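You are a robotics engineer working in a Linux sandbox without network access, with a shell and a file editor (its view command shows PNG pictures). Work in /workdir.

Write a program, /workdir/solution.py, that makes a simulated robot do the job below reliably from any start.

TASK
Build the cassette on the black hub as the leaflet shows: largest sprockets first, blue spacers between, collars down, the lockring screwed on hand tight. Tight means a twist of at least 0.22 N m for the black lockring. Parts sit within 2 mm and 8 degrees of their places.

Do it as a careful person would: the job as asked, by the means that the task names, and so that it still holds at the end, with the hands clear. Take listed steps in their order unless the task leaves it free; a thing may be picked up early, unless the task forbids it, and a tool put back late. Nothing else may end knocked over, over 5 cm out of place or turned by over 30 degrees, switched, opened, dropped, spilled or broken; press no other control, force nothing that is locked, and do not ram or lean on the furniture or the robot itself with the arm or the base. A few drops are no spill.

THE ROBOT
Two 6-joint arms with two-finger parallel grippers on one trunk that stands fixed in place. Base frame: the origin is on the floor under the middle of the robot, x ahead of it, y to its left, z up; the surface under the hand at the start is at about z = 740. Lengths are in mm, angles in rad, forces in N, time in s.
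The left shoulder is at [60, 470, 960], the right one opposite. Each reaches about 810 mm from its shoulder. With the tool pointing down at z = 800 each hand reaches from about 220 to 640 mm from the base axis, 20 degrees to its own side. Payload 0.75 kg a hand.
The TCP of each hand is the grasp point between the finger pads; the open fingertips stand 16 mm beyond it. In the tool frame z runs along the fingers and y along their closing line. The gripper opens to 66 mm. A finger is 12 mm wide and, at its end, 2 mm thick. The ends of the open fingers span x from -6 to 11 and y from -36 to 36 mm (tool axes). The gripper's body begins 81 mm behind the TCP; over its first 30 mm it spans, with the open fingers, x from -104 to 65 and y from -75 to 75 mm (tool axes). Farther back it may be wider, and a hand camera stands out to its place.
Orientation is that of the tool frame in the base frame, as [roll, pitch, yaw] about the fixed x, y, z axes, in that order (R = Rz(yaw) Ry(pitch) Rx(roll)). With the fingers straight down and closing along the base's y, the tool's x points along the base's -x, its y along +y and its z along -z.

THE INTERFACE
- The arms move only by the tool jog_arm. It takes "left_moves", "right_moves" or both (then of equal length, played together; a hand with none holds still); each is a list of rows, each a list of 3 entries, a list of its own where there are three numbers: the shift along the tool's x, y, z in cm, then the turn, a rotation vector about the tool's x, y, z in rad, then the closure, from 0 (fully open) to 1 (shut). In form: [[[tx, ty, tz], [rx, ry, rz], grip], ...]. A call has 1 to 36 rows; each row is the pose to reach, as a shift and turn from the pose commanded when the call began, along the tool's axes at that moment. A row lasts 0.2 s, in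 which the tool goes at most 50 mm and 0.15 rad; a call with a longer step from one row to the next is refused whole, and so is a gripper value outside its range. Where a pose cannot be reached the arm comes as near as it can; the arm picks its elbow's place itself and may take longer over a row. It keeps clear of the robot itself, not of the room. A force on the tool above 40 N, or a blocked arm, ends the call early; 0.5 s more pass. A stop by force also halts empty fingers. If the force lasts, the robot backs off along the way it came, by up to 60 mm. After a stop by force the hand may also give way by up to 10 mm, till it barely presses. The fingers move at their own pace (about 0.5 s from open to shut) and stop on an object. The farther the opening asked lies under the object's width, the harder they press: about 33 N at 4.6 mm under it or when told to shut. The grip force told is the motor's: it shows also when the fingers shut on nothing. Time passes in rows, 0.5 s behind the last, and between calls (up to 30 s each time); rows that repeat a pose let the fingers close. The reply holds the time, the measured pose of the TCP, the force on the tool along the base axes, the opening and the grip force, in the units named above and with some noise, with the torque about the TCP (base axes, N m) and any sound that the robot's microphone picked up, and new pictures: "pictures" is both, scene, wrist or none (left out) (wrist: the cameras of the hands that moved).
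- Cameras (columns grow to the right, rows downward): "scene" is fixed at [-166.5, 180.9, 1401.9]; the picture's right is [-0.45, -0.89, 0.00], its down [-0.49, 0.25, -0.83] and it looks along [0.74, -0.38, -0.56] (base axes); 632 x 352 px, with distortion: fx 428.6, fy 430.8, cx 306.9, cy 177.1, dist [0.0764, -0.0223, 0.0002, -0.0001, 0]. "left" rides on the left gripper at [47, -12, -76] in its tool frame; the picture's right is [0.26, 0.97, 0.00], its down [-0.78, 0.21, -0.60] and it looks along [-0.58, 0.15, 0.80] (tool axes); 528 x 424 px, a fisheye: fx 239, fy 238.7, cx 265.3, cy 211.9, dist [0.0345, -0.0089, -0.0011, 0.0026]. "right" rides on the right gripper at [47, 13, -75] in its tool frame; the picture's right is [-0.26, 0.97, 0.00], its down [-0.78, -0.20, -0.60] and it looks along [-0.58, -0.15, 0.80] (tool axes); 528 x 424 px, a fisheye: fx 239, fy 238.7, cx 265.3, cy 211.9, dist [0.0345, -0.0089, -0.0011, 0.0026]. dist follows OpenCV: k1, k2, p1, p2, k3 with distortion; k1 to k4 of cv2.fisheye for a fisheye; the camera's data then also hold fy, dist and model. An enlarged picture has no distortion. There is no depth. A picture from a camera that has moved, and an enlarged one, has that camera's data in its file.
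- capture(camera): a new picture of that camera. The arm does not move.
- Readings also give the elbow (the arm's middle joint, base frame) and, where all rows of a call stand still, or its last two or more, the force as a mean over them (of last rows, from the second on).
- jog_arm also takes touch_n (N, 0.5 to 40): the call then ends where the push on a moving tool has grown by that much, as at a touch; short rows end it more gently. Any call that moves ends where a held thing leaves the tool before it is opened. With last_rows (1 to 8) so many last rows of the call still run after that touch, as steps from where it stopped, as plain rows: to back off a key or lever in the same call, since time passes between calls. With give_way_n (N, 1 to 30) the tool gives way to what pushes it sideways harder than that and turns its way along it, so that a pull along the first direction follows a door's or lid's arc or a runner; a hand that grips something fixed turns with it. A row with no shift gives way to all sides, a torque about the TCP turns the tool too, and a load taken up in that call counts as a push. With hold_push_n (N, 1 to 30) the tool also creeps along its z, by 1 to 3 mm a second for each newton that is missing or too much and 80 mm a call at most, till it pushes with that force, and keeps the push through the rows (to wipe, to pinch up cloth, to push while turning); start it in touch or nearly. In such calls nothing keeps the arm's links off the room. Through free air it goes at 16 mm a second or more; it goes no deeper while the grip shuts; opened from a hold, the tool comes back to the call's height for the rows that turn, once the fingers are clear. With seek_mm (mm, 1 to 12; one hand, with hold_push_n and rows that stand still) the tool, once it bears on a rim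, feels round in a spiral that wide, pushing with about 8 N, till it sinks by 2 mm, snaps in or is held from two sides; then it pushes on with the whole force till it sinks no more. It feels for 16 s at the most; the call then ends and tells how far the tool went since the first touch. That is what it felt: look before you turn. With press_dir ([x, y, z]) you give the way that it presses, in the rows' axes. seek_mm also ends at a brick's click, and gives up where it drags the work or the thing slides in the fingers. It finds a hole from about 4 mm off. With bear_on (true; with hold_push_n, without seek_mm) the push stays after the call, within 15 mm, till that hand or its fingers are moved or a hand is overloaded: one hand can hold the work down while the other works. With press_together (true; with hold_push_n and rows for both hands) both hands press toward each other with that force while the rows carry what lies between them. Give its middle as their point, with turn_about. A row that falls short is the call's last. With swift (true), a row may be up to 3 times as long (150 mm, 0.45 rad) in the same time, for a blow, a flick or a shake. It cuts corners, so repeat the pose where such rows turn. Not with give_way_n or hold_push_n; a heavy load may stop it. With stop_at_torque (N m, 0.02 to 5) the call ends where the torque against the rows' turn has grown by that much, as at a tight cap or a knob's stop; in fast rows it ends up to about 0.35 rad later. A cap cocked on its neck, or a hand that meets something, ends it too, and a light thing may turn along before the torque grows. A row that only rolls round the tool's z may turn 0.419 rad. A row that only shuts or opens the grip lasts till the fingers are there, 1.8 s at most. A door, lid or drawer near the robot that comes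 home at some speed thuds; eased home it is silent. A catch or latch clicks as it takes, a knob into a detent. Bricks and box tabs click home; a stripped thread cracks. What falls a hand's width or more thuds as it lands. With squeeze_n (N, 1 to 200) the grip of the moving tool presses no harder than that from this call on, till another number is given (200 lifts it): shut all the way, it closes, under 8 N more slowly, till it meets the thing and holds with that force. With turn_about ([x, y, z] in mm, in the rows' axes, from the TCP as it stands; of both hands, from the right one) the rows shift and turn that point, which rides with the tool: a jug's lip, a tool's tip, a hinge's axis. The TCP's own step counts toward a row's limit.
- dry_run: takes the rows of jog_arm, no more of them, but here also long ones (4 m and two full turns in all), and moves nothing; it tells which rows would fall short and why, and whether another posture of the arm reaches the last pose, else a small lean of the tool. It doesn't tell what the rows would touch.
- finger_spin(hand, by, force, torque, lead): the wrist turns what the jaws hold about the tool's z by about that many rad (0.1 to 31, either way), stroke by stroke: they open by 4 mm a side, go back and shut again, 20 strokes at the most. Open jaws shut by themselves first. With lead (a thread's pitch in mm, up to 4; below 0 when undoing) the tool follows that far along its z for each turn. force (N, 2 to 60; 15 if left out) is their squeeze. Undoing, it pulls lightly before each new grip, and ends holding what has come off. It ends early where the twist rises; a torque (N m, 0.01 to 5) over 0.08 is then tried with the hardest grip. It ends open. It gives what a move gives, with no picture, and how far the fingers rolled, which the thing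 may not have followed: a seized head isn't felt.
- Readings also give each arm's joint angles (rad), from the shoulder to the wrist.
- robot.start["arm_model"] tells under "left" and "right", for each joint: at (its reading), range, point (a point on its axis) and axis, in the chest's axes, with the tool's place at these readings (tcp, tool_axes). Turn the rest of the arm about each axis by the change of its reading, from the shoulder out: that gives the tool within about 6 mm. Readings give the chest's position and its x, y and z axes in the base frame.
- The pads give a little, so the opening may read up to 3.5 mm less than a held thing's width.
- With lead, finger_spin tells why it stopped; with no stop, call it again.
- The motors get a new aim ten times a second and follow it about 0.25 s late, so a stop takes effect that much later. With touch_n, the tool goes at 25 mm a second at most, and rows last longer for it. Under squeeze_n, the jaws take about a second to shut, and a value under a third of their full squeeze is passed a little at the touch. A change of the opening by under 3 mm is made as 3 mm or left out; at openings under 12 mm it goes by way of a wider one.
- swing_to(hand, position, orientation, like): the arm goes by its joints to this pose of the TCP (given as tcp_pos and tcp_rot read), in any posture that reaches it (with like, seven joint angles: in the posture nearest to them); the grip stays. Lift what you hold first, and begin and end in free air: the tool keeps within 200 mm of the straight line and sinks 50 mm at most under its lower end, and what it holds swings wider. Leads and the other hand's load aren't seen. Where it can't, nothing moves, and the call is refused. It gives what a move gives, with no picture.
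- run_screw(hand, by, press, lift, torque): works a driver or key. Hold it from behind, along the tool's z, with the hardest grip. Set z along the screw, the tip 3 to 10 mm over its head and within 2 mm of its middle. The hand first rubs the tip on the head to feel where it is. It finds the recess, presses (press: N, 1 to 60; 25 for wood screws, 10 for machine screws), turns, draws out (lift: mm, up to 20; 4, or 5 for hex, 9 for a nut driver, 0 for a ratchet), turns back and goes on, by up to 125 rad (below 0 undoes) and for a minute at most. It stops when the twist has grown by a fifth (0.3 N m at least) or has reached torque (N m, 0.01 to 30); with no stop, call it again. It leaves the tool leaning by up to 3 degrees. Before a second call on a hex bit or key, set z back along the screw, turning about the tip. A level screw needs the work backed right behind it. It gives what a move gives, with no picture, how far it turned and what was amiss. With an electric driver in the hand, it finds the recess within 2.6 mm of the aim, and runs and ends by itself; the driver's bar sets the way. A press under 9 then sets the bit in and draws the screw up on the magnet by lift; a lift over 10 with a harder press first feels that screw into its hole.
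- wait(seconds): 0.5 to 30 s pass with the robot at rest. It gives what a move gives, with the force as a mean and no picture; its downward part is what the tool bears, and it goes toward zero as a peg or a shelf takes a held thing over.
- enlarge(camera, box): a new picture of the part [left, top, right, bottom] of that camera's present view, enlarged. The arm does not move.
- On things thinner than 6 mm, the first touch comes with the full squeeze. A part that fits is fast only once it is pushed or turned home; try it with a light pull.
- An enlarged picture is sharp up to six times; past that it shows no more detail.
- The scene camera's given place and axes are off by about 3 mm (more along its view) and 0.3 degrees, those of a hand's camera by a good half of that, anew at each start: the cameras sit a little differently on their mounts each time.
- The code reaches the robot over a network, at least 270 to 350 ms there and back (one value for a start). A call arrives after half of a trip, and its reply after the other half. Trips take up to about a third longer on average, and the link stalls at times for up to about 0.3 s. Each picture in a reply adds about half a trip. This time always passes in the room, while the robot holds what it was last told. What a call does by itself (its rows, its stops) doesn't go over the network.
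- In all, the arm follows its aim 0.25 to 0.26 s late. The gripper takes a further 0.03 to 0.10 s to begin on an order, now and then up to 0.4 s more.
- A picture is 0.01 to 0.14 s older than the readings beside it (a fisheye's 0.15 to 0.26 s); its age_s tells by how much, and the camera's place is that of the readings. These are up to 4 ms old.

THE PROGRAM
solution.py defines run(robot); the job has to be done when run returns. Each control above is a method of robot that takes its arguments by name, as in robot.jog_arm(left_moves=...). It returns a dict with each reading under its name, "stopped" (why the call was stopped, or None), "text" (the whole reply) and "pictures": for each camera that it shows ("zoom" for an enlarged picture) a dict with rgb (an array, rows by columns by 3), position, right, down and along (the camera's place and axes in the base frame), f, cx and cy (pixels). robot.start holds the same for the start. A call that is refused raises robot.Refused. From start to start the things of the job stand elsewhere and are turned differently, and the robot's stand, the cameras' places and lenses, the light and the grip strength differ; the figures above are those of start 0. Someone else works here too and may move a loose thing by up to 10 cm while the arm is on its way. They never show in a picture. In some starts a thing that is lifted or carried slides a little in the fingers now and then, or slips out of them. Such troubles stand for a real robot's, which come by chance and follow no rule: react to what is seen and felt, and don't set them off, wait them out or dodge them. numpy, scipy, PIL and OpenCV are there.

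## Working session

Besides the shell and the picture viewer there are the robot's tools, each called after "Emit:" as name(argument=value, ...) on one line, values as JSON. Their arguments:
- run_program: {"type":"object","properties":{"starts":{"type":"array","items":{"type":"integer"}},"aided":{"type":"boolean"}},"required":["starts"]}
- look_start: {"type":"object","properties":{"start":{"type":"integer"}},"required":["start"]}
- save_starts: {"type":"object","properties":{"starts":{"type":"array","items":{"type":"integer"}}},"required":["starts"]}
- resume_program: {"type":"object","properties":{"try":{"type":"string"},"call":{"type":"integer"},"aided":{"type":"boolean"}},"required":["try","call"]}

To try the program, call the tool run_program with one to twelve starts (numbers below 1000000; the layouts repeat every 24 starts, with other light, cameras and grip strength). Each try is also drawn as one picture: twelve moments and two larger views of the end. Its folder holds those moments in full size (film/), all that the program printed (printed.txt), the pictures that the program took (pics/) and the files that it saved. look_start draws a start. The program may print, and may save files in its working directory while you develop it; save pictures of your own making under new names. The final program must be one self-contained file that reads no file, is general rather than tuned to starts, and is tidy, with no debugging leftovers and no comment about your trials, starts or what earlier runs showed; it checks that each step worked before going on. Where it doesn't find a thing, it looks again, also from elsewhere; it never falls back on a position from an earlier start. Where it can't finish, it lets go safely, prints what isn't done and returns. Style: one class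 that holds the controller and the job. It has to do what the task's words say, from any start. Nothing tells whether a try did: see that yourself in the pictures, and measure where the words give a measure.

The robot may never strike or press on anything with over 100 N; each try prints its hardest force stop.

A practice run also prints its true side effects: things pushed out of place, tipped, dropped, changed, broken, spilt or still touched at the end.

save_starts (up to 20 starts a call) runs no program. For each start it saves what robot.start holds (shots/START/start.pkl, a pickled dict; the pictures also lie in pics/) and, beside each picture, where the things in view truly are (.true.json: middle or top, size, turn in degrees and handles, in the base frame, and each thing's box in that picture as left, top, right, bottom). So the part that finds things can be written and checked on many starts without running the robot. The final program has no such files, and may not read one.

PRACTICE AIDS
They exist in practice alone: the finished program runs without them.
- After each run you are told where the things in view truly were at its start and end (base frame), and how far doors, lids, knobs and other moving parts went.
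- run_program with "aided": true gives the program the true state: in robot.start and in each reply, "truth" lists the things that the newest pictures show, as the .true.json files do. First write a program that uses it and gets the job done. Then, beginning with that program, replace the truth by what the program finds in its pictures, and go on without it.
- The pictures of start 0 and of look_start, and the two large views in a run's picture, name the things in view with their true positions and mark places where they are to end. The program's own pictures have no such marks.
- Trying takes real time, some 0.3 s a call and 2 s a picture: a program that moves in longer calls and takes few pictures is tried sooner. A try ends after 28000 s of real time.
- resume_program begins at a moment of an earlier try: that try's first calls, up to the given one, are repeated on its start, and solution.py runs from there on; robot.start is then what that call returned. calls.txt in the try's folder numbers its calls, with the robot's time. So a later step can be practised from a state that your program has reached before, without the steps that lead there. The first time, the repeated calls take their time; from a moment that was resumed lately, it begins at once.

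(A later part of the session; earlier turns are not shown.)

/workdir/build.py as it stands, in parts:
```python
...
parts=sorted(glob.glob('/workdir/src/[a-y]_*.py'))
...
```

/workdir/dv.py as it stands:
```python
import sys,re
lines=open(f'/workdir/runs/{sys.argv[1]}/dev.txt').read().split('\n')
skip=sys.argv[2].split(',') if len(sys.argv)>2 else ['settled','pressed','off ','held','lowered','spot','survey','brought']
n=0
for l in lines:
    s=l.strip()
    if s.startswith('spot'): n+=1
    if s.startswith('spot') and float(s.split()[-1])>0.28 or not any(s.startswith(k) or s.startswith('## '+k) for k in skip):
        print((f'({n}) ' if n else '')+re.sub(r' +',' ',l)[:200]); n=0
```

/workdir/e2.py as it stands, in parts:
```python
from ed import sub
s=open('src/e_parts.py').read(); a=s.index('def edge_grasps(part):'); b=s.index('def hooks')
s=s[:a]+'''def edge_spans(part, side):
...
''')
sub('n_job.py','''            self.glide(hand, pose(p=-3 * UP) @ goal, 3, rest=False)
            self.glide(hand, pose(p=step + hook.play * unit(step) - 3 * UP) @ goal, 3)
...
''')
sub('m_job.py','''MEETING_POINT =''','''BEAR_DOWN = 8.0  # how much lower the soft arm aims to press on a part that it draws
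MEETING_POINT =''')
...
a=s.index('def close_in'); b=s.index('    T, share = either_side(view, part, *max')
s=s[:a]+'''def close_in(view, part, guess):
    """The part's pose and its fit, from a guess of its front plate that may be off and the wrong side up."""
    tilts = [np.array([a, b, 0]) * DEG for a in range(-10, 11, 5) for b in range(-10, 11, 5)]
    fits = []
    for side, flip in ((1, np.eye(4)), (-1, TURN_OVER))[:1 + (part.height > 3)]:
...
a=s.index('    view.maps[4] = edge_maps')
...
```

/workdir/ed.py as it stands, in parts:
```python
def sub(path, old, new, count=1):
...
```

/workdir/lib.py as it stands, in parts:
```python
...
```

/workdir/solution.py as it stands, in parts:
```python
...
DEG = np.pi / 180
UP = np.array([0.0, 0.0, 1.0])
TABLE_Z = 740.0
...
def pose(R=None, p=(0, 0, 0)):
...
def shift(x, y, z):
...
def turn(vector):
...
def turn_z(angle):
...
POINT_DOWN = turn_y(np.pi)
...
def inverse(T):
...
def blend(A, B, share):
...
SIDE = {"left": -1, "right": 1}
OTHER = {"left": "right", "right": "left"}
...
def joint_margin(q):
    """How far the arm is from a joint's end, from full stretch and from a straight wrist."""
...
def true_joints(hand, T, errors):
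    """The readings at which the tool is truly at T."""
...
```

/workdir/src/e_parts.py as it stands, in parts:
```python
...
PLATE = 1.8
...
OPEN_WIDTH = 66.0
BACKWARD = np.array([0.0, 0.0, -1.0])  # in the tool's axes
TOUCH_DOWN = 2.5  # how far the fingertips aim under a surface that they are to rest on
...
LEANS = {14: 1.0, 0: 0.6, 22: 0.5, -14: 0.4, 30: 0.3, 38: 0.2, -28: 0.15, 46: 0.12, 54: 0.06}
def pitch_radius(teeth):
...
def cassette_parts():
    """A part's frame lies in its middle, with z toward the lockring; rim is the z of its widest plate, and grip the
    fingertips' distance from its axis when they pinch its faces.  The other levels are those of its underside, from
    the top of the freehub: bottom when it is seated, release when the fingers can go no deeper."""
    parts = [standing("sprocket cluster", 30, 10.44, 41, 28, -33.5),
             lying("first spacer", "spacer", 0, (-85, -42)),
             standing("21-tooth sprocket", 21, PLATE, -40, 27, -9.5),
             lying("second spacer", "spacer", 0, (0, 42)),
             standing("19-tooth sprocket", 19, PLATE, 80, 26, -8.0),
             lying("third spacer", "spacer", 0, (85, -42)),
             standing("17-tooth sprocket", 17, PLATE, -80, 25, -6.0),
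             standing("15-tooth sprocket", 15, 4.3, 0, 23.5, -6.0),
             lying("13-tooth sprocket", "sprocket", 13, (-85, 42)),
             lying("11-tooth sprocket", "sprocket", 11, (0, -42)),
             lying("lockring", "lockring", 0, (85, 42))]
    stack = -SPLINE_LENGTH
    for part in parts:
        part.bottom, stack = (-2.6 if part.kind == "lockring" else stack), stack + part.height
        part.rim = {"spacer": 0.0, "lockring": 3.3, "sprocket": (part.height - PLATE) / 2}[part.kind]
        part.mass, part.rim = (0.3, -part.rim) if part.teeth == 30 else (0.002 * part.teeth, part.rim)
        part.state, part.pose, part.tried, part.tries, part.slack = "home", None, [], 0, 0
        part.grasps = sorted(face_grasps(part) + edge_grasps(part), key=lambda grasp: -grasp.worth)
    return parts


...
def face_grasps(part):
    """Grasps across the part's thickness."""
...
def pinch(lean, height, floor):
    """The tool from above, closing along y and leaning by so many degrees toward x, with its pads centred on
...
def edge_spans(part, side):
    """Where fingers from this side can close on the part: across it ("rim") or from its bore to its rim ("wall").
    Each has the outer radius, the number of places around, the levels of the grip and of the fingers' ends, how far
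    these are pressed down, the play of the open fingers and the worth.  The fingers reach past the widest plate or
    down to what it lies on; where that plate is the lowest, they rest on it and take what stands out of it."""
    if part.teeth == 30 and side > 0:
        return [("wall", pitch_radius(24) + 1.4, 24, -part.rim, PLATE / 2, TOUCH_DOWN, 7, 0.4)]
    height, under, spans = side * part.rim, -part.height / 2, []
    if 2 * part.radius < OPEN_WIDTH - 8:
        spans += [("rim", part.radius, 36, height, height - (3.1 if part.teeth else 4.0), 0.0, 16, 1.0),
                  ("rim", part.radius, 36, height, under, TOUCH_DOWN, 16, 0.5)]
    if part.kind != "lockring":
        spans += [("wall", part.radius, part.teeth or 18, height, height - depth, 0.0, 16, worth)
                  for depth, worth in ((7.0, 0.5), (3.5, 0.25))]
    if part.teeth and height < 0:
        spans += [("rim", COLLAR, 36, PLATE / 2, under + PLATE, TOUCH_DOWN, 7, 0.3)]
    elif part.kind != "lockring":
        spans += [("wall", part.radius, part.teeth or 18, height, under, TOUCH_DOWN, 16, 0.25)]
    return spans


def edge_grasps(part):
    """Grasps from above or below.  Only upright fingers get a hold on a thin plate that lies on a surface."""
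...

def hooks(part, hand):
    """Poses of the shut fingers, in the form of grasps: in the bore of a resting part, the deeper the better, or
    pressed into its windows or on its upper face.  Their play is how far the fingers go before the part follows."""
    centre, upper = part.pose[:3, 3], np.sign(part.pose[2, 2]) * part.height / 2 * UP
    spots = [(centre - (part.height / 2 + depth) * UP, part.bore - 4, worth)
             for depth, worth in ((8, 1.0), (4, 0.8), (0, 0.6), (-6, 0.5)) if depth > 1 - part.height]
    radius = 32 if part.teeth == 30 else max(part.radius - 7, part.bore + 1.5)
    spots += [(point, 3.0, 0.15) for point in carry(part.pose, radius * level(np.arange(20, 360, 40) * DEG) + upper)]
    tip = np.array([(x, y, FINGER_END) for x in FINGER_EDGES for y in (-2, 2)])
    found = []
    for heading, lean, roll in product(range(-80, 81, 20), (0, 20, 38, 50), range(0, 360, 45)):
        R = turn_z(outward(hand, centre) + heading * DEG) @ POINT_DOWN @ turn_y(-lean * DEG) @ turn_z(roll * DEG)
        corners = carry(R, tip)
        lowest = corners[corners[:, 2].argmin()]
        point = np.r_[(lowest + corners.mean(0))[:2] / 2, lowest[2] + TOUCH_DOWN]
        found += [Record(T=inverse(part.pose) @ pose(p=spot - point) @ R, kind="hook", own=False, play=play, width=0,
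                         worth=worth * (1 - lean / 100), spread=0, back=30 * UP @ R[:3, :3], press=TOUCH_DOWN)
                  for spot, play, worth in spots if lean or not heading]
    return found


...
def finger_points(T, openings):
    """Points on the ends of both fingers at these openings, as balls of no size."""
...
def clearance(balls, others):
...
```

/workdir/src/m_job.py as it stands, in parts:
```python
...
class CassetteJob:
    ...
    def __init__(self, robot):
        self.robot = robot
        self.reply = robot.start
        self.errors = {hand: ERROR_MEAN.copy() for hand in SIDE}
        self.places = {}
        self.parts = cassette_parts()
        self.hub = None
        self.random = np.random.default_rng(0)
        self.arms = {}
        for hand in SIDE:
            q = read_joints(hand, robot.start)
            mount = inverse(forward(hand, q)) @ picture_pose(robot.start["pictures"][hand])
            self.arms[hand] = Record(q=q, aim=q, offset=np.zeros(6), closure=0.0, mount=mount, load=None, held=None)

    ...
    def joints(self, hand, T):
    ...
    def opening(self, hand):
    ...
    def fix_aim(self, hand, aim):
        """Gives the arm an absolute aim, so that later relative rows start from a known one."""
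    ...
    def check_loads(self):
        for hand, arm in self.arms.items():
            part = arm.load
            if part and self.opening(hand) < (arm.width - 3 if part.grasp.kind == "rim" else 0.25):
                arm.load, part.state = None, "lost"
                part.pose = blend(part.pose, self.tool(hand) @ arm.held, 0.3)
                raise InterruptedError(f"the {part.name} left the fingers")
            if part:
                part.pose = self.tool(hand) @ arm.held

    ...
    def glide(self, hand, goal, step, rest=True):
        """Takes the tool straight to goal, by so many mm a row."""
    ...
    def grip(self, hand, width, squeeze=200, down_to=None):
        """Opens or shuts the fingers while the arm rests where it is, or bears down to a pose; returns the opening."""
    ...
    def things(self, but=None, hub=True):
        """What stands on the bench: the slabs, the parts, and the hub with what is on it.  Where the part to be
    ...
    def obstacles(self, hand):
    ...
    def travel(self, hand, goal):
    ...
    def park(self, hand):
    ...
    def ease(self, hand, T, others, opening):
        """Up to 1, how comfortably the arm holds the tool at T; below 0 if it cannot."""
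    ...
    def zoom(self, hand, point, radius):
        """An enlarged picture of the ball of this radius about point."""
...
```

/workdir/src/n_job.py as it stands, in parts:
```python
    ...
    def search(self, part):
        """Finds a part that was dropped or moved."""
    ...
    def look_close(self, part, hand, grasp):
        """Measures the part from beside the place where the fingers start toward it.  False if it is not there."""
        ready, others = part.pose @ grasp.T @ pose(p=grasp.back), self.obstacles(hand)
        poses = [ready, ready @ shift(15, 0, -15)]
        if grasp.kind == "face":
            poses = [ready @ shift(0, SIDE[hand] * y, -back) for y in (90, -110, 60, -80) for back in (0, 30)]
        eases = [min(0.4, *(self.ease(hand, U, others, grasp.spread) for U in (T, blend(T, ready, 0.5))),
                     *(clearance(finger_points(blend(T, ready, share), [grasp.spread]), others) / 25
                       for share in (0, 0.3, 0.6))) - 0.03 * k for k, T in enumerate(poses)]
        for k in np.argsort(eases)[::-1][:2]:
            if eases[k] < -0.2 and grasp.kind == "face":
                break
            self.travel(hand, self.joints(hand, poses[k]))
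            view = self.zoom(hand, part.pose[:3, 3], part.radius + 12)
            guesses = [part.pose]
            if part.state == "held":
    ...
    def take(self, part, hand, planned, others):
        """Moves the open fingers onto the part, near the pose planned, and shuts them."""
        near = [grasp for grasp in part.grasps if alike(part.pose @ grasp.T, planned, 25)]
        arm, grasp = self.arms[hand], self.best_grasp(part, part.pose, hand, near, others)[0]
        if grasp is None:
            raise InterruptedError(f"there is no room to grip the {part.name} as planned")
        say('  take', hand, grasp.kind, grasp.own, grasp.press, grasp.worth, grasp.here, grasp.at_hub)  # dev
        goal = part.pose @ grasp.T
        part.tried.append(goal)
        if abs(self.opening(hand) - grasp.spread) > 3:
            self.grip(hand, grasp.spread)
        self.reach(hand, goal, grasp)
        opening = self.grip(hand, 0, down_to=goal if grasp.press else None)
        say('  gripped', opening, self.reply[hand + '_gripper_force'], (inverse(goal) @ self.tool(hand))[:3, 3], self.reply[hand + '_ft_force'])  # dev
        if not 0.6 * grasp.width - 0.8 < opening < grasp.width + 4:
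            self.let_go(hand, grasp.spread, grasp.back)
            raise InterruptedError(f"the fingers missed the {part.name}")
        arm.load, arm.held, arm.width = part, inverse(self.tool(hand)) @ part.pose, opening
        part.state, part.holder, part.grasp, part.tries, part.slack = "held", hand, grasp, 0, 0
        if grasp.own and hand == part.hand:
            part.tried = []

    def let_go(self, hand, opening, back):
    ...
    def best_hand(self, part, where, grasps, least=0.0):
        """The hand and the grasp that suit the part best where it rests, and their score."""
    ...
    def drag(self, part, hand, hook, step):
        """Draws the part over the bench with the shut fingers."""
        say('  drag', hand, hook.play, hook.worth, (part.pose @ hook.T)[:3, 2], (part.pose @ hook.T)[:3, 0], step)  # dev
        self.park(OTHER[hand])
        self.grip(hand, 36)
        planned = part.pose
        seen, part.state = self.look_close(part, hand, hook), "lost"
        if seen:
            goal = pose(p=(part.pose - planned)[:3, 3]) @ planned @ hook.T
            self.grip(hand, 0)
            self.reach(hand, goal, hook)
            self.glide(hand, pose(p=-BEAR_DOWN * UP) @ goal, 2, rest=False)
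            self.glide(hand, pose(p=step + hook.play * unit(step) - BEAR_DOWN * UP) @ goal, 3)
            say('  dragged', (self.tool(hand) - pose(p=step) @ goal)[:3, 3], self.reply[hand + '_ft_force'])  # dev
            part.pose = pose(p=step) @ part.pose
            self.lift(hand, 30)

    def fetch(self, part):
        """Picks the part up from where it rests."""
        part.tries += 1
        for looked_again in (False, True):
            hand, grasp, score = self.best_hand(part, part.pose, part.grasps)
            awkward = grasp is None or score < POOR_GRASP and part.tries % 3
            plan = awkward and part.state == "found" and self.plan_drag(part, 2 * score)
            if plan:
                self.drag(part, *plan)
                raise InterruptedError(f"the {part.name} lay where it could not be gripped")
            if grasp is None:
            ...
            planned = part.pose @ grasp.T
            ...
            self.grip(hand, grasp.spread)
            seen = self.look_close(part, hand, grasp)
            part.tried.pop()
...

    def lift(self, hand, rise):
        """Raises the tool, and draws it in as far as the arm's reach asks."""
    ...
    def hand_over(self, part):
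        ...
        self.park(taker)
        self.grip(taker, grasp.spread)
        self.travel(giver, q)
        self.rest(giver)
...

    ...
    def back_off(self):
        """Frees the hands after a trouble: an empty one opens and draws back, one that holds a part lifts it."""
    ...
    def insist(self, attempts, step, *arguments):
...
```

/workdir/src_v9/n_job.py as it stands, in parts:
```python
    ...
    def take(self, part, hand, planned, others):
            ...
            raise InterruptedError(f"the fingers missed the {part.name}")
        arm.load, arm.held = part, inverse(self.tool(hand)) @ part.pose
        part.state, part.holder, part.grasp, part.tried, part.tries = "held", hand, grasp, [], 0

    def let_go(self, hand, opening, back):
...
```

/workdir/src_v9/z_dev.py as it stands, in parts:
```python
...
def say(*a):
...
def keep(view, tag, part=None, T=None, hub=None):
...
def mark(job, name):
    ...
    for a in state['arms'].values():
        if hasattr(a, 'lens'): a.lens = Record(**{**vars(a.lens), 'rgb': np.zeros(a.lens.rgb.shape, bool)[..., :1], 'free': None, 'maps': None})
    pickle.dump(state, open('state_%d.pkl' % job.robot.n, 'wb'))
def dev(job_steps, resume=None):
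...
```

```bash
cd /workdir && python3 dv.py 041_start21 | grep -v spot | cut -c1-200; python3 show.py 360 plain 041_start21:grip,up5,up10,up18,up35
```

```text
## TRIAL (-5.22, 2.5, 0) 200
 confirm [321.07 -54.55 744.3 ] [0. 0. 1.] 0.49
 close [-0.99 -0.13 0.16] [ 0.03 -0.02 119.98] 0.55
 grip 87 16.4 0.1 [-1.25 -1.81 -3.92] [-2.9, -5.8, 12.0]
 up5 89 16.8 0.1 [ 0.95 -0.98 -4.11] [2.7, 4.8, -0.1]
 up10 91 17.2 0.0 [ 2.97 -0.42 -4.48] [5.9, 9.2, -2.7]
 up18 93 17.4 0.1 [ 3.62 -0.27 -11.66] [0.0, 0.0, -4.2]
 up35 95 17.4 0.1 [ 3.79 0.18 -28.24] [1.7, 3.7, -3.4]
## HELD
 up35 97 17.6 0.0 [ 2.56 -0.68 -29.32] [4.5, 8.6, -4.3]
## TRIAL (-2, 0, 0) 200
 confirm [319.85 -55.38 744.08] [0. 0. 1.] 0.54
 close [-0.16 0.2 0.36] [ 0.13 0.06 -120.07] 0.57
TROUBLE the left camera has no room to look
## TRIAL (-5.22, 2.5, 14) 200
 confirm [319.78 -55.19 744.17] [0. 0. 1.] 0.54
 close [-0.69 0.72 0.42] [ 0.09 -0.24 -0.03] 0.55
 grip 146 19.6 0.1 [-2.06 -1.56 -3.4 ] [0.2, -2.5, 11.3]
 up5 148 19.6 0.0 [-1.33 0.86 -3.94] [1.8, 2.7, -1.3]
 up10 150 19.6 0.0 [ 0.57 1.96 -4.94] [1.9, 3.3, -3.7]
 up18 152 19.6 0.0 [ 0.12 2.53 -11.73] [1.0, 0.1, -5.4]
 up35 154 19.6 0.0 [ -4.56 2.58 -28.27] [2.1, 1.9, -4.5]
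## HELD
 up35 156 19.6 0.1 [ -5.66 2.54 -30.88] [-2.8, -5.3, -3.2]
## end call 160 t 381.1 real 293

12
```

View /workdir/v/m.png

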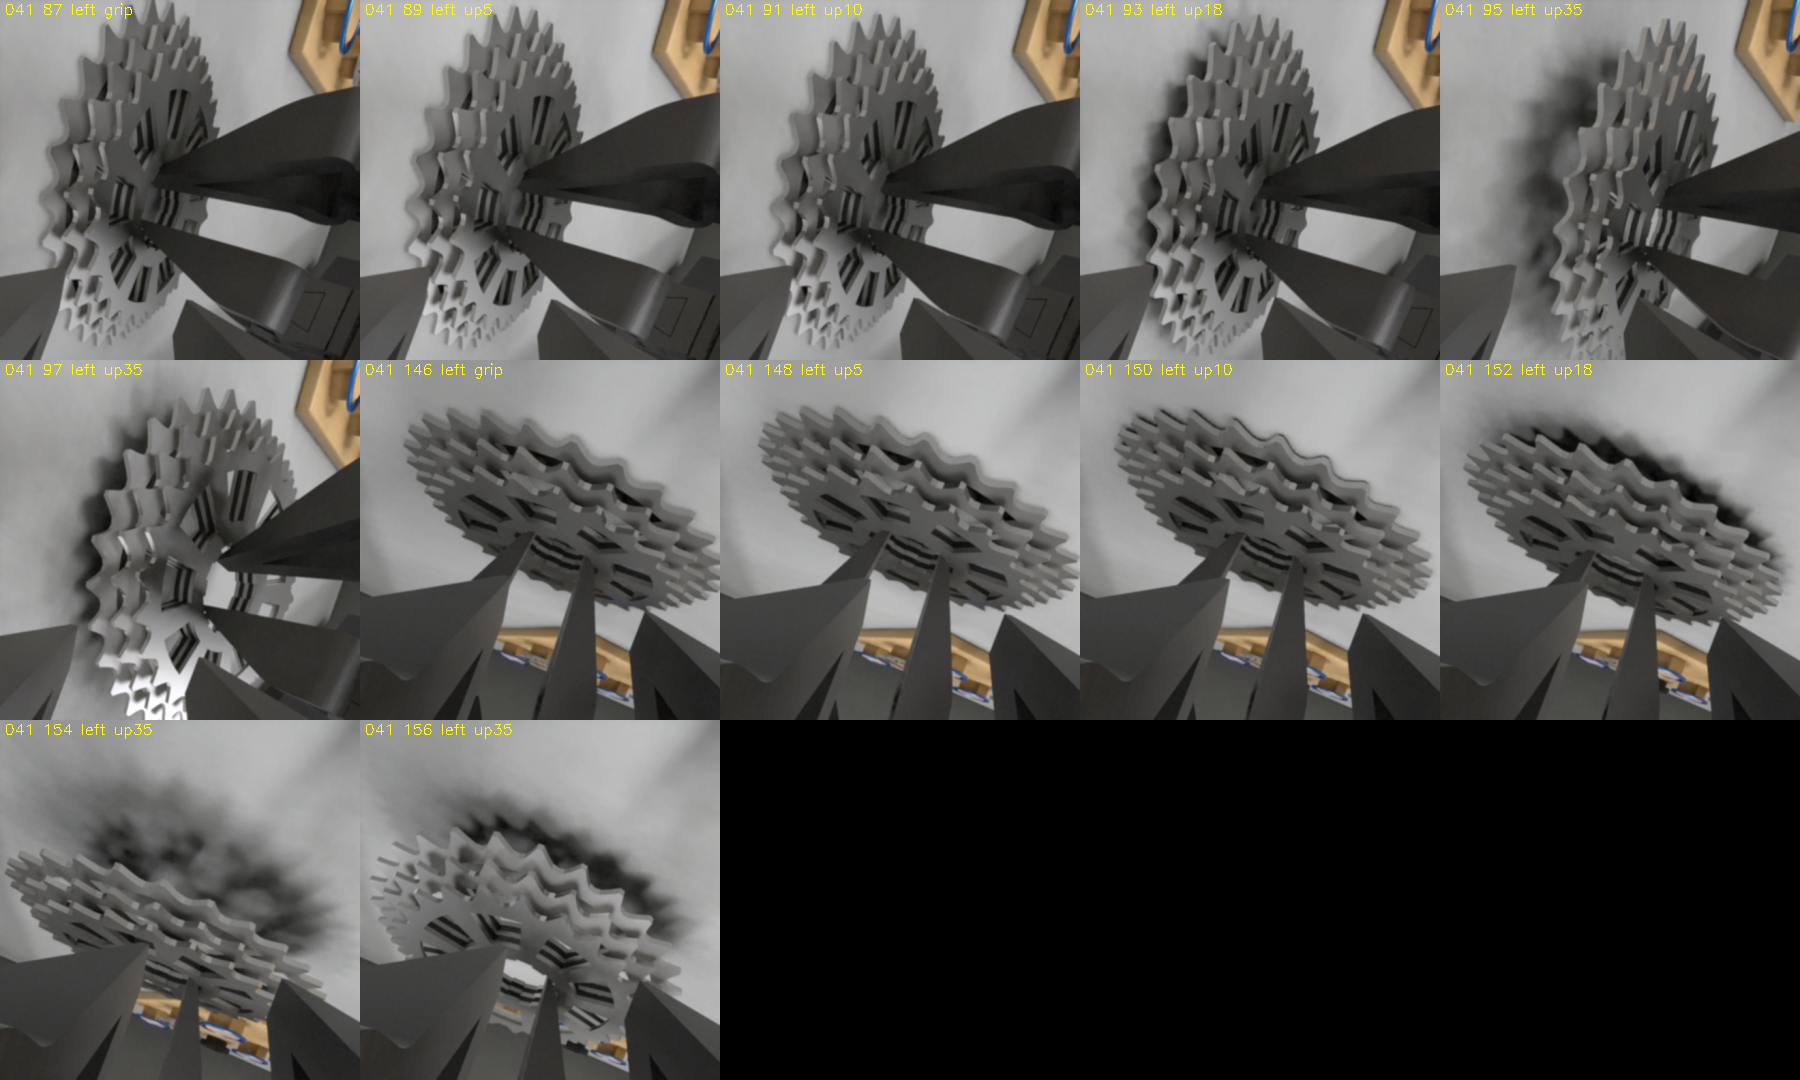

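```bash
cd /workdir && cp -r src src_v10 && cat ed.py && python3 - <<'EOF'
from ed import sub
sub('e_parts.py','''        part.grasps = sorted(face_grasps(part) + edge_grasps(part), key=lambda grasp: -grasp.worth)''',
'''        part.grasps = sorted(face_grasps(part) + edge_grasps(part) + bore_grasps(part), key=lambda grasp: -grasp.worth)''')
sub('e_parts.py','''    if part.teeth == 30 and side > 0:
        return [("wall", pitch_radius(24) + 1.4, 24, -part.rim, PLATE / 2, TOUCH_DOWN, 7, 0.4)]
    height, under, spans = side * part.rim, -part.height / 2, []
''','''    height, under, spans = side * part.rim, -part.height / 2, []
    if part.teeth == 30 and side > 0:
        return spans
''')
sub('e_parts.py','''def hooks(part, hand):''','''def bore_grasps(part):
    """Grasps with the fingers spread in the bore: the one way to lift the cluster when it lies on its wide side."""
    grasps = []
    for flip, lean in product((np.eye(4), POINT_DOWN), LEANS if part.kind != "lockring" else []):
        depth, press = (part.height, TOUCH_DOWN) if lean <= 30 or part.height < 6.5 else (6.5, 0.0)
        tool = shift(0, 0, part.height / 2 - press) @ pinch(lean, 0, -depth)
        back = 30 * (BACKWARD if lean < 30 else UP @ tool[:3, :3])
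        grasps += [Record(T=turn_z(a * DEG) @ flip @ tool, kind="bore", press=press, own=False, lean=lean,
                          worth=(0.4 if part.teeth == 30 else 0.2) * LEANS[lean], width=2 * part.bore - 8, spread=0,
                          back=back) for a in range(0, 360, 10)]
    return grasps


def hooks(part, hand):''')
sub('m_job.py','''            if part and self.opening(hand) < (arm.width - 3 if part.grasp.kind == "rim" else 0.25):
''','''            if part and not arm.holding[0] < self.opening(hand) < arm.holding[1]:
''')
sub('m_job.py','''            self.arms[hand] = Record(q=q, aim=q, offset=np.zeros(6), closure=0.0, mount=mount, load=None, held=None)''',
'''            self.arms[hand] = Record(q=q, aim=q, offset=np.zeros(6), closure=0.0, mount=mount, lens=None,
                                     load=None, held=None, holding=None)''')
sub('n_job.py','''        opening = self.grip(hand, 0, down_to=goal if grasp.press else None)
''','''        opening = self.grip(hand, OPEN_WIDTH if grasp.kind == "bore" else 0, down_to=goal if grasp.press else None)
''')
sub('n_job.py','''        if not 0.6 * grasp.width - 0.8 < opening < grasp.width + 4:
''','''        if not (5 if grasp.kind == "bore" else 0.6 * grasp.width - 0.8) < opening < grasp.width + 4:
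''')
sub('n_job.py','''        arm.load, arm.held, arm.width = part, inverse(self.tool(hand)) @ part.pose, opening
''','''        arm.load, arm.held = part, inverse(self.tool(hand)) @ part.pose
        arm.holding = opening - 3 if grasp.kind == "rim" else 0.25, grasp.width + 12
''')
sub('n_job.py','''        ready, others = part.pose @ grasp.T @ pose(p=grasp.back), self.obstacles(hand)
''','''        opening = grasp.spread or 36
        self.grip(hand, opening)
        ready, others = part.pose @ grasp.T @ pose(p=grasp.back), self.obstacles(hand)
''')
sub('n_job.py','''        eases = [min(0.4, *(self.ease(hand, U, others, grasp.spread) for U in (T, blend(T, ready, 0.5))),
                     *(clearance(finger_points(blend(T, ready, share), [grasp.spread]), others) / 25''',
'''        eases = [min(0.4, *(self.ease(hand, U, others, opening) for U in (T, blend(T, ready, 0.5))),
                     *(clearance(finger_points(blend(T, ready, share), [opening]), others) / 25''')
sub('n_job.py','''        self.grip(hand, 36)
        planned = part.pose
''','''        planned = part.pose
''')
sub('n_job.py','''            self.grip(hand, grasp.spread)
            seen = self.look_close''','''            seen = self.look_close''')
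sub('n_job.py','''        self.grip(taker, grasp.spread)
''','')
sub('z_dev.py',"if hasattr(a, 'lens'):","if a.lens is not None:")
EOF
cat > src/zz_cone.py <<'EOF'
def lay(job,part,at,up):
    hand=part.holder; things=job.things(); tool=inverse(job.arms[hand].held); options=[]
    for R in Rotation.random(6000,job.random).as_matrix():
        h=part.radius*np.hypot(*R[2,:2])+part.height/2
        T=pose(R,(*at,TABLE_Z+h+1))
        if up*R[2,2]>0.4 and job.ease(hand,T@tool,things,job.opening(hand))>0.2: options.append((T@tool,-h))
    goal=max(options,key=second)[0]
    job.park(OTHER[hand]); job.travel(hand,job.joints(hand,shift(0,0,25)@goal)); job.glide(hand,goal,2)
    part.state='lost'; job.let_go(hand,part.grasp.spread,part.grasp.back)
def trial(job,part,lean,squeeze):
    say('## TRIAL',part.name,lean,squeeze)
    job.search(part); every=part.grasps; part.tried=[]
    part.grasps=[g for g in every if g.kind=='bore' and g.lean==lean]
    real=job.grip; job.grip=lambda h,w,s=200,down_to=None: real(h,w,squeeze if w==OPEN_WIDTH else s,down_to)
    try:
        hand,grasp,_=job.best_hand(part,part.pose,part.grasps)
        if grasp is None: raise InterruptedError('no grasp')
        job.park(OTHER[hand]); planned=part.pose@grasp.T; job.look_close(part,hand,grasp); job.take(part,hand,planned,job.things(part))
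        low=job.tool(hand); job.lift(hand,55); high=job.tool(hand)
        for v in ((0,0.3,0),(0.4,0,0),(0,0,0)):
            if joint_margin(true_joints(hand,high@turn(v),job.errors[hand]))>0.1: job.glide(hand,high@turn(v),20)
        keep(job.zoom(hand,part.pose[:3,3],part.radius+10),'up',part,part.pose)
        say('## HELD',job.opening(hand)); job.glide(hand,shift(0,0,6)@low,3)
        part.state='lost'; job.let_go(hand,0,grasp.back)
    finally: part.grasps=every; job.grip=real
def regain(job,part):
    if part.state=='lost': job.search(part)
    if part.state in ('home','found'): job.fetch(part)
def probe(job):
    for hand in SIDE: job.fix_aim(hand, job.arms[hand].q)
    job.insist(4,job.survey); job.insist(4,job.find_hub)
    for k,at,up,specs in PLAN:
        part=job.parts[k]
        job.insist(3,regain,job,part); lay(job,part,at,up); job.park('left'); mark(job,'laid')
        for spec in specs:
            try: trial(job,part,*spec)
            except InterruptedError as e:
                say('TROUBLE',e); part.state='lost'
                with suppress(InterruptedError): job.back_off()
        job.search(part)
PLAN=[(1,(300,-330),1,[(0,200),(22,200),(46,200)]),(2,(330,-150),1,[(0,200),(14,200),(30,200),(46,200),(30,10)]),(7,(300,170),-1,[(14,200),(38,200)]),(0,(310,0),1,[(30,200),(46,200)])]
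run=dev(probe)
EOF
python3 build.py src/z_dev.py src/zz_cone.py && python3 -c "import ast;ast.parse(open('solution.py').read())"; grep -n "\.width" src/[mn]_job.py
```

```text
def sub(path, old, new, count=1):
    path='/workdir/src/'+path; s=open(path).read(); assert old in s,(path,old); open(path,'w').write(s.replace(old,new,count))
src/n_job.py:93:            tips = finger_points(T @ pose(p=2.2 * grasp.press * unit(grasp.back)), (grasp.width, grasp.spread))
src/n_job.py:162:        if not (5 if grasp.kind == "bore" else 0.6 * grasp.width - 0.8) < opening < grasp.width + 4:
src/n_job.py:166:        arm.holding = opening - 3 if grasp.kind == "rim" else 0.25, grasp.width + 12
```

Emit:
run_program(starts=[3,12], aided=true)

```text
start 3: the program ran to its end; ended at 165 s after 62 calls; force stops 0; side effects: none; picture: runs/042_start3/film.png
truly, at the start (base frame, mm): sprocket cluster middle [522.0, 44.0, 812.0], turned 95.0 degrees; blue spacer middle [434.0, -287.0, 763.0], turned -61.0 degrees; twenty-one-tooth sprocket middle [513.0, 124.0, 794.0], turned 5.0 degrees; blue spacer middle [517.0, -435.0, 763.0], turned -61.0 degrees; nineteen-tooth sprocket middle [523.0, 5.0, 790.0], turned 5.0 degrees; blue spacer middle [549.0, -320.0, 763.0], turned -61.0 degrees; seventeen-tooth sprocket middle [510.0, 164.0, 786.0], turned 5.0 degrees; fifteen-tooth sprocket middle [518.0, 85.0, 782.0], turned -85.0 degrees; thirteen-tooth sprocket middle [507.0, -246.0, 764.0], turned -61.0 degrees; eleven-tooth sprocket middle [475.0, -361.0, 764.0], turned -61.0 degrees; black lockring middle [590.0, -394.0, 757.0], turned -61.0 degrees; sprocket holder middle [518.0, 85.0, 759.0], turned -85.0 degrees
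truly, at the end (base frame, mm): sprocket cluster middle [522.0, 44.0, 812.0], turned 95.0 degrees; blue spacer middle [305.0, -329.0, 741.0], turned 162.0 degrees; twenty-one-tooth sprocket middle [513.0, 124.0, 794.0], turned 5.0 degrees; blue spacer middle [517.0, -435.0, 763.0], turned -61.0 degrees; nineteen-tooth sprocket middle [523.0, 5.0, 790.0], turned 5.0 degrees; blue spacer middle [549.0, -320.0, 763.0], turned -61.0 degrees; seventeen-tooth sprocket middle [510.0, 164.0, 786.0], turned 5.0 degrees; fifteen-tooth sprocket middle [518.0, 85.0, 782.0], turned -85.0 degrees; thirteen-tooth sprocket middle [507.0, -246.0, 764.0], turned -61.0 degrees; eleven-tooth sprocket middle [475.0, -361.0, 764.0], turned -61.0 degrees; black lockring middle [590.0, -394.0, 757.0], turned -61.0 degrees; peg board middle [512.0, -340.0, 752.0], turned -61.0 degrees
Traceback (most recent call last):
  File "solution.py", line 2075, in run
    job_steps(job)
    ~~~~~~~~~^^^^^
  File "solution.py", line 2117, in probe
    try: trial(job,part,*spec)
         ~~~~~^^^^^^^^^^^^^^^^
  File "solution.py", line 2099, in trial
    job.park(OTHER[hand]); planned=part.pose@grasp.T; job.look_close(part,hand,grasp); job.take(part,hand,planned,job.things(part))
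                                                                                       ~~~~~~~~^^^^^^^^^^^^^^^^^^^^^^^^^^^^^^^^^^^^
  File "solution.py", line 1541, in take
    say('  take', hand, grasp.kind, grasp.own, grasp.press, grasp.worth, grasp.here, grasp.at_hub)  # dev
                                                                                     ^^^^^^^^^^^^
AttributeError: 'types.SimpleNamespace' object has no attribute 'at_hub'

start 12: the program ran to its end; ended at 154 s after 57 calls; force stops 0; side effects: none; picture: runs/042_start12/film.png
truly, at the start (base frame, mm): sprocket cluster middle [424.0, 81.0, 812.0], turned 80.0 degrees; blue spacer middle [424.0, -206.0, 763.0], turned -103.0 degrees; twenty-one-tooth sprocket middle [436.0, 161.0, 794.0], turned -10.0 degrees; blue spacer middle [385.0, -371.0, 763.0], turned -103.0 degrees; nineteen-tooth sprocket middle [415.0, 43.0, 790.0], turned -10.0 degrees; blue spacer middle [486.0, -308.0, 763.0], turned -103.0 degrees; seventeen-tooth sprocket middle [444.0, 201.0, 786.0], turned -10.0 degrees; fifteen-tooth sprocket middle [431.0, 122.0, 782.0], turned -100.0 degrees; thirteen-tooth sprocket middle [506.0, -225.0, 764.0], turned -103.0 degrees; eleven-tooth sprocket middle [405.0, -288.0, 764.0], turned -103.0 degrees; black lockring middle [466.0, -391.0, 757.0], turned -103.0 degrees; sprocket holder middle [431.0, 122.0, 759.0], turned -100.0 degrees; peg board middle [445.0, -298.0, 752.0], turned -103.0 degrees; yellow scrap tray middle [620.0, 290.0, 755.0], turned -90.0 degrees
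truly, at the end (base frame, mm): sprocket cluster middle [424.0, 81.0, 812.0], turned 80.0 degrees; blue spacer middle [296.0, -333.0, 741.0], turned -114.0 degrees; twenty-one-tooth sprocket middle [436.0, 161.0, 794.0], turned -10.0 degrees; blue spacer middle [385.0, -371.0, 763.0], turned -103.0 degrees; nineteen-tooth sprocket middle [415.0, 43.0, 790.0], turned -10.0 degrees; blue spacer middle [486.0, -308.0, 763.0], turned -103.0 degrees; seventeen-tooth sprocket middle [444.0, 201.0, 786.0], turned -10.0 degrees; fifteen-tooth sprocket middle [431.0, 122.0, 782.0], turned -100.0 degrees; thirteen-tooth sprocket middle [506.0, -225.0, 764.0], turned -103.0 degrees; eleven-tooth sprocket middle [405.0, -288.0, 764.0], turned -103.0 degrees; black lockring middle [466.0, -391.0, 757.0], turned -103.0 degrees; peg board middle [445.0, -298.0, 752.0], turned -103.0 degrees
Traceback (most recent call last):
  File "solution.py", line 2075, in run
    job_steps(job)
    ~~~~~~~~~^^^^^
  File "solution.py", line 2117, in probe
    try: trial(job,part,*spec)
         ~~~~~^^^^^^^^^^^^^^^^
  File "solution.py", line 2099, in trial
    job.park(OTHER[hand]); planned=part.pose@grasp.T; job.look_close(part,hand,grasp); job.take(part,hand,planned,job.things(part))
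                                                                                       ~~~~~~~~^^^^^^^^^^^^^^^^^^^^^^^^^^^^^^^^^^^^
  File "solution.py", line 1541, in take
    say('  take', hand, grasp.kind, grasp.own, grasp.press, grasp.worth, grasp.here, grasp.at_hub)  # dev
                                                                                     ^^^^^^^^^^^^
AttributeError: 'types.SimpleNamespace' object has no attribute 'at_hub'
```

```bash
cd /workdir && python3 - <<'EOF'
from ed import sub
sub('e_parts.py','''                          back=back) for a in range(0, 360, 10)]''','''                          back=back, at_hub=None) for a in range(0, 360, 10)]''')
EOF
python3 build.py src/z_dev.py src/zz_cone.py && timeout 500 python3 fake.py 0 2>&1 | tail -8
```

```text
   19-tooth sprocket  carry 586 grasp left face True 0.0 1.0 0.23 0.24 23.59
   third spacer       carry 432 grasp right rim True 0.0 1.0 0.87 0.77 90.35
   17-tooth sprocket  carry 515 grasp left face True 0.0 1.0 0.87 0.34 40.47
   15-tooth sprocket  carry 486 grasp left face True 0.0 1.0 0.57 0.34 38.27
   13-tooth sprocket  carry 419 grasp right rim True 0.0 1.0 0.74 0.74 84.71
   11-tooth sprocket  carry 364 grasp right rim True 0.0 1.0 0.87 0.77 90.66
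   lockring           carry 398 grasp right rim True 0.0 1.0 0.84 0.77 90.3|ring margin 0.64|ring margin 0.83|ring margin 0.64
   rows 2281 cpu 7
```

Emit:
run_program(starts=[3,12], aided=true)

```text
start 3: the program ran to its end; ended at 1011 s after 648 calls; force stops 1, the hardest at 76 N; side effects: cs spacer0 is still touched; picture: runs/043_start3/film.png
truly, at the start (base frame, mm): sprocket cluster middle [522.0, 44.0, 812.0], turned 95.0 degrees; blue spacer middle [434.0, -287.0, 763.0], turned -61.0 degrees; twenty-one-tooth sprocket middle [513.0, 124.0, 794.0], turned 5.0 degrees; blue spacer middle [517.0, -435.0, 763.0], turned -61.0 degrees; nineteen-tooth sprocket middle [523.0, 5.0, 790.0], turned 5.0 degrees; blue spacer middle [549.0, -320.0, 763.0], turned -61.0 degrees; seventeen-tooth sprocket middle [510.0, 164.0, 786.0], turned 5.0 degrees; fifteen-tooth sprocket middle [518.0, 85.0, 782.0], turned -85.0 degrees; thirteen-tooth sprocket middle [507.0, -246.0, 764.0], turned -61.0 degrees; eleven-tooth sprocket middle [475.0, -361.0, 764.0], turned -61.0 degrees; black lockring middle [590.0, -394.0, 757.0], turned -61.0 degrees; sprocket holder middle [518.0, 85.0, 759.0], turned -85.0 degrees
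truly, at the end (base frame, mm): sprocket cluster middle [522.0, 44.0, 812.0], turned 95.0 degrees; blue spacer middle [297.0, -418.0, 1066.0], turned 138.0 degrees; twenty-one-tooth sprocket middle [513.0, 124.0, 794.0], turned 5.0 degrees; blue spacer middle [517.0, -435.0, 763.0], turned -61.0 degrees; nineteen-tooth sprocket middle [523.0, 5.0, 790.0], turned 5.0 degrees; blue spacer middle [549.0, -320.0, 763.0], turned -61.0 degrees; seventeen-tooth sprocket middle [510.0, 164.0, 786.0], turned 5.0 degrees; fifteen-tooth sprocket middle [518.0, 85.0, 782.0], turned -85.0 degrees; thirteen-tooth sprocket middle [507.0, -246.0, 764.0], turned -61.0 degrees; eleven-tooth sprocket middle [475.0, -361.0, 764.0], turned -61.0 degrees; black lockring middle [590.0, -394.0, 757.0], turned -61.0 degrees; yellow scrap tray middle [620.0, 290.0, 755.0], turned -90.0 degrees; sprocket holder middle [518.0, 85.0, 759.0], turned -85.0 degrees; hub service leaflet middle [834.0, 435.0, 873.0], turned -90.0 degrees; cassette leaflet middle [783.0, -109.0, 873.0], turned -94.0 degrees; peg board middle [512.0, -340.0, 752.0], turned -61.0 degrees
Traceback (most recent call last):
  File "solution.py", line 2075, in run
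    job_steps(job)
    ~~~~~~~~~^^^^^
  File "solution.py", line 2117, in probe
    try: trial(job,part,*spec)
         ~~~~~^^^^^^^^^^^^^^^^
  File "solution.py", line 2093, in trial
    job.search(part); every=part.grasps; part.tried=[]
    ~~~~~~~~~~^^^^^^
  File "solution.py", line 1455, in search
    raise RuntimeError(f"the {part.name} is nowhere to be seen")
RuntimeError: the first spacer is nowhere to be seen

start 12: the program ran to its end; ended at 754 s after 411 calls; force stops 1, the hardest at 40 N; side effects: none; picture: runs/043_start12/film.png
truly, at the start (base frame, mm): sprocket cluster middle [424.0, 81.0, 812.0], turned 80.0 degrees; blue spacer middle [424.0, -206.0, 763.0], turned -103.0 degrees; twenty-one-tooth sprocket middle [436.0, 161.0, 794.0], turned -10.0 degrees; blue spacer middle [385.0, -371.0, 763.0], turned -103.0 degrees; nineteen-tooth sprocket middle [415.0, 43.0, 790.0], turned -10.0 degrees; blue spacer middle [486.0, -308.0, 763.0], turned -103.0 degrees; seventeen-tooth sprocket middle [444.0, 201.0, 786.0], turned -10.0 degrees; fifteen-tooth sprocket middle [431.0, 122.0, 782.0], turned -100.0 degrees; thirteen-tooth sprocket middle [506.0, -225.0, 764.0], turned -103.0 degrees; eleven-tooth sprocket middle [405.0, -288.0, 764.0], turned -103.0 degrees; black lockring middle [466.0, -391.0, 757.0], turned -103.0 degrees; sprocket holder middle [431.0, 122.0, 759.0], turned -100.0 degrees; peg board middle [445.0, -298.0, 752.0], turned -103.0 degrees; yellow scrap tray middle [620.0, 290.0, 755.0], turned -90.0 degrees
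truly, at the end (base frame, mm): sprocket cluster middle [424.0, 81.0, 812.0], turned 80.0 degrees; blue spacer middle [232.0, -661.0, 741.0], turned -82.0 degrees; twenty-one-tooth sprocket middle [345.0, -91.0, 741.0], turned -94.0 degrees; blue spacer middle [385.0, -371.0, 763.0], turned -103.0 degrees; nineteen-tooth sprocket middle [415.0, 43.0, 790.0], turned -10.0 degrees; blue spacer middle [486.0, -308.0, 763.0], turned -103.0 degrees; seventeen-tooth sprocket middle [444.0, 201.0, 786.0], turned -10.0 degrees; fifteen-tooth sprocket middle [431.0, 122.0, 782.0], turned -100.0 degrees; thirteen-tooth sprocket middle [506.0, -225.0, 764.0], turned -103.0 degrees; eleven-tooth sprocket middle [405.0, -288.0, 764.0], turned -103.0 degrees; black lockring middle [466.0, -391.0, 757.0], turned -103.0 degrees; sprocket holder middle [431.0, 122.0, 759.0], turned -100.0 degrees; peg board middle [445.0, -298.0, 752.0], turned -103.0 degrees; yellow scrap tray middle [620.0, 290.0, 755.0], turned -90.0 degrees
Trouble: left hand out of reach, approached as far as the arm can
Trouble: left hand out of reach, approached as far as the arm can
Trouble: left hand out of reach, approached as far as the arm can
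Traceback (most recent call last):
  File "solution.py", line 2075, in run
    job_steps(job)
    ~~~~~~~~~^^^^^
  File "solution.py", line 2115, in probe
    job.insist(3,regain,job,part); lay(job,part,at,up); job.park('left'); mark(job,'laid')
    ~~~~~~~~~~^^^^^^^^^^^^^^^^^^^
  File "solution.py", line 2000, in insist
    raise RuntimeError(reason)
RuntimeError: left hand out of reach, approached as far as the arm can
```

```bash
cd /workdir && for s in 3 12; do python3 dv.py 043_start$s | grep -v spot | cut -c1-230; done
```

```text
hub [ 507.42 -108.62 897.45] [0.01 0.45 0.45] [ 0. 0. -0.04] 0.76
 grasp right rim True 0.0 1.0 0.86 0.78 91.51
 close [-0.46 1.1 0.15] [-0.08 0.05 -0. ] 0.64
 take right rim True 0.0 1.0 0.86 0.78
 gripped 40.3 32.9 [-0.77 0.44 -0.35] [1.2, 0.6, 1.7]
## laid call 51 t 141.8 real 119
## TRIAL first spacer 0 200
 confirm [ 300.01 -329.52 743.88] [-0.01 -0.02 1. ] 0.44
 close [ 0.58 -1.01 -1.92] [-0.6 -1.04 -0. ] 0.59
 take right bore False 2.5 0.12 0.43 None
call 78 jog_arm t 187.0 STOP stopped in row 3 (right hand): the force on the tool passed its limit at 76 N (the readings are from after the stop); the commanded pose is now the measured one [] [300.5,
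TROUBLE stopped in row 3 (right hand): the force on the tool passed its limit at 76 N (the readings are from after the stop); the commanded pose is now the measured one
## TRIAL first spacer 22 200
(16)  confirm [ 357.85 -280.84 735.35] [-0.07 0.13 0.99] 0.0
(12)  confirm [ 303.21 -349.62 745.21] [0.08 0.22 0.97] 0.0
(16)  confirm [ 356.19 -370.08 745.04] [ 0.73 -0.62 0.28] 0.0
(29)  confirm [ 334.52 -494.72 790.05] [-0.13 0.86 0.49] 0.0
(3)  confirm [ 300.38 -534.65 745.84] [-0.08 0.22 0.97] 0.0
(22)  confirm [470.55 -68.55 742.14] [0.4 0.43 0.81] 0.0
(8)  confirm [270.3 -72.03 749. ] [-0.01 -0.06 1. ] 0.0
(3)  confirm [ 425.02 -479.27 781.85] [-0.8 0.38 0.47] 0.0
(44)  confirm [248.74 -70.63 781.8 ] [-0.69 0.41 0.59] 0.0
(62)  confirm [ 728.69 -520.07 756.65] [-0.19 0.23 0.95] 0.0
(5)  confirm [ 497.84 -485.89 781.2 ] [-0.1 0.27 0.96] 0.0
(3)  confirm [ 520.33 -483.84 754.44] [-0.15 0.23 0.96] 0.0
(4)  confirm [ 553.2 -587.46 765.87] [ 0.29 -0.02 0.96] 0.0
(1)  confirm [ 538.18 -278.23 809.58] [ 0.09 -0.08 0.99] 0.0
(1)  confirm [ 555.75 -292.19 790.4 ] [-0.83 0.56 0.07] 0.0
(47)  confirm [ 575.6 -381.15 757.95] [-0.02 0. 1. ] 0.0
(1)  confirm [ 629.15 -326.55 742.97] [ 0.01 0.2 -0.98] 0.0
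(34)  confirm [ 610.68 -154.33 733.77] [0.06 0.12 0.99] 0.0
(13)  confirm [ 729.68 -489.27 753.9 ] [-0.03 -0.14 0.99] 0.0
(111) CRASH Traceback (most recent call last):
 File "solution.py", line 2075, in run
 job_steps(job)
 ~~~~~~~~~^^^^^
 File "solution.py", line 2117, in probe
 try: trial(job,part,*spec)
 ~~~~~^^^^^^^^^^^^^^^^
 File "solution.py", line 2093, in trial
 job.search(part); every=part.grasps; part.tried=[]
 ~~~~~~~~~~^^^^^^
 File "solution.py", line 1455, in search
 raise RuntimeError(f"the {part.name} is nowhere to be seen")
RuntimeError: the first spacer is nowhere to be seen

## end call 648 t 1003.8 real 1675

hub [513.05 -98.79 898.11] [-0.29 0.42 1.11] [ 0. 0. -0.17] 0.77
 grasp right rim True 0.0 1.0 0.82 0.71 82.55
 close [-0.27 -0.72 0.43] [-0.04 0.08 0. ] 0.7
 take right rim True 0.0 1.0 0.82 0.71
 gripped 40.5 22.6 [-0.85 -0.2 -0.09] [0.5, 1.1, 0.3]
## laid call 53 t 145.8 real 119
## TRIAL first spacer 0 200
 confirm [ 302.31 -328.48 743.09] [ 0. -0.02 1. ] 0.49
 close [ 0.1 0.36 -1.17] [ 0.15 0.98 -0. ] 0.59
 take right bore False 2.5 0.12 0.54 None
 gripped 30.4 0.1 [-2.62 -3.72 -3.95] [1.4, -7.2, 18.8]
## HELD 30.4
## TRIAL first spacer 22 200
 confirm [ 305.33 -329.91 742.39] [0. 0. 1.] 0.62
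 close [ 0.03 0.59 -0.21] [-0.13 0.42 -0. ] 0.49
 take right bore False 2.5 0.1 0.71 None
 gripped 34.1 0.1 [-0.39 3.83 -4.22] [2.6, 4.6, 15.7]
TROUBLE the fingers missed the first spacer
## TRIAL first spacer 46 200
 confirm [ 240.66 -657.43 742.81] [-0.01 -0. 1. ] 0.57
TROUBLE no grasp
 confirm [ 240.62 -657.08 742.81] [-0.01 -0.01 1. ] 0.51
 grasp left face True 0.0 1.0 0.56 0.36 40.43
 close [ 0.29 -2.73 0.14] [ 0.01 -0.2 122.48] 0.57
 take left face True 0.0 1.0 0.61 0.36
 gripped 0.8 23.4 [ 0.26 -0.13 0.01] [-3.6, 3.5, 0.2]
## laid call 242 t 458.7 real 512
## TRIAL 21-tooth sprocket 0 200
 confirm [ 329.54 -144.71 740.9 ] [0. 0. 1.] 0.64
 close [-0.24 0.77 0.18] [ -0.04 -0.24 119.96] 0.62
 take right bore False 2.5 0.12 0.85 None
 gripped 27.8 0.1 [-2.66 5.9 -4.19] [-4.6, 0.6, 12.2]
TROUBLE the 21-tooth sprocket left the fingers
## TRIAL 21-tooth sprocket 14 200
 confirm [ 326.14 -138.27 740.79] [ 0. -0. 1.] 0.64
 close [0.22 0.74 0.33] [ 0.02 0.01 119.9 ] 0.6
 take right bore False 2.5 0.2 0.79 None
call 295 jog_arm t 548.2 STOP stopped in row 3 (right hand): the force on the tool passed its limit at 40 N (the readings are from after the stop); the commanded pose is now the measured one [] [301.3
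TROUBLE stopped in row 3 (right hand): the force on the tool passed its limit at 40 N (the readings are from after the stop); the commanded pose is now the measured one
## TRIAL 21-tooth sprocket 30 200
 confirm [ 304.01 -151.35 741.36] [ 0. -0. 1.] 0.62
 close [-0.09 -0.24 0. ] [ -0.1 0.06 -120.05] 0.64
 take right bore False 2.5 0.06 0.77 None
 gripped 65.0 0.0 [-3.55 -5.54 -5.49] [4.7, 1.4, 12.1]
TROUBLE the fingers missed the 21-tooth sprocket
## TRIAL 21-tooth sprocket 46 200
 confirm [ 321.11 -135.24 741.5 ] [ 0. -0. 1.] 0.63
 close [-0.66 -0.95 -0.42] [ 0.2 -0.05 120.02] 0.62
 take right bore False 2.5 0.02 0.39 None
 gripped 65.3 0.1 [-2.78 2.17 -3.31] [-0.3, 0.0, 13.0]
call 356 jog_arm t 649.9 STOP stopped in row 3 (right hand): the held thing left the tool; the commanded pose is now the measured one [] [301.3, 420.4, 1081.3] [325.3, -131.5, 769.9]
TROUBLE stopped in row 3 (right hand): the held thing left the tool; the commanded pose is now the measured one
## TRIAL 21-tooth sprocket 30 10
 confirm [ 345.81 -111.7 741.1 ] [0. 0. 1.] 0.59
 close [-0.61 -0.73 -0. ] [ 0.05 -0.01 -0.04] 0.58
 take right bore False 2.5 0.06 0.7 None
 gripped 65.5 0.1 [-3.04 5.61 -5.24] [-2.5, -1.3, 10.3]
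TROUBLE the fingers missed the 21-tooth sprocket
 confirm [348.89 -86.52 741.16] [0. 0. 1.] 0.61
 grasp left face True 0.0 0.5 0.0 0.2 0.23
call 399 jog_arm t 734.6 STOP None [('left hand out of reach, approached as far as the arm can', "row 5 (row 5: the arm would meet the robot's body; short by 9.0 mm and 0.0 rad)")] [317.7, 63.0, 813.5
TROUBLE left hand out of reach, approached as far as the arm can
 grasp left face True 0.0 0.5 0.0 0.2 0.07
call 404 jog_arm t 743.9 STOP None [('left hand out of reach, approached as far as the arm can', "row 4 (row 4: the arm would meet the robot's body; short by 10.0 mm and 0.0 rad)")] [300.7, 60.4, 813.
TROUBLE left hand out of reach, approached as far as the arm can
call 407 jog_arm t 748.6 STOP None [('left hand out of reach, approached as far as the arm can', "row 7 (row 7: the arm would meet the robot's body; short by 4.0 mm and 0.0 rad)")] [284.6, 63.8, 819.0
 grasp left face True 0.0 0.5 0.0 0.2 0.02
call 410 jog_arm t 753.1 STOP None [('left hand out of reach, approached as far as the arm can', "row 3 (row 3: the arm would meet the robot's body; short by 4.0 mm and 0.0 rad)")] [292.2, 60.9, 812.9
TROUBLE left hand out of reach, approached as far as the arm can
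CRASH Traceback (most recent call last):
 File "solution.py", line 2075, in run
 job_steps(job)
 ~~~~~~~~~^^^^^
 File "solution.py", line 2115, in probe
 job.insist(3,regain,job,part); lay(job,part,at,up); job.park('left'); mark(job,'laid')
 ~~~~~~~~~~^^^^^^^^^^^^^^^^^^^
 File "solution.py", line 2000, in insist
 raise RuntimeError(reason)
RuntimeError: left hand out of reach, approached as far as the arm can

## end call 411 t 754.2 real 730
```

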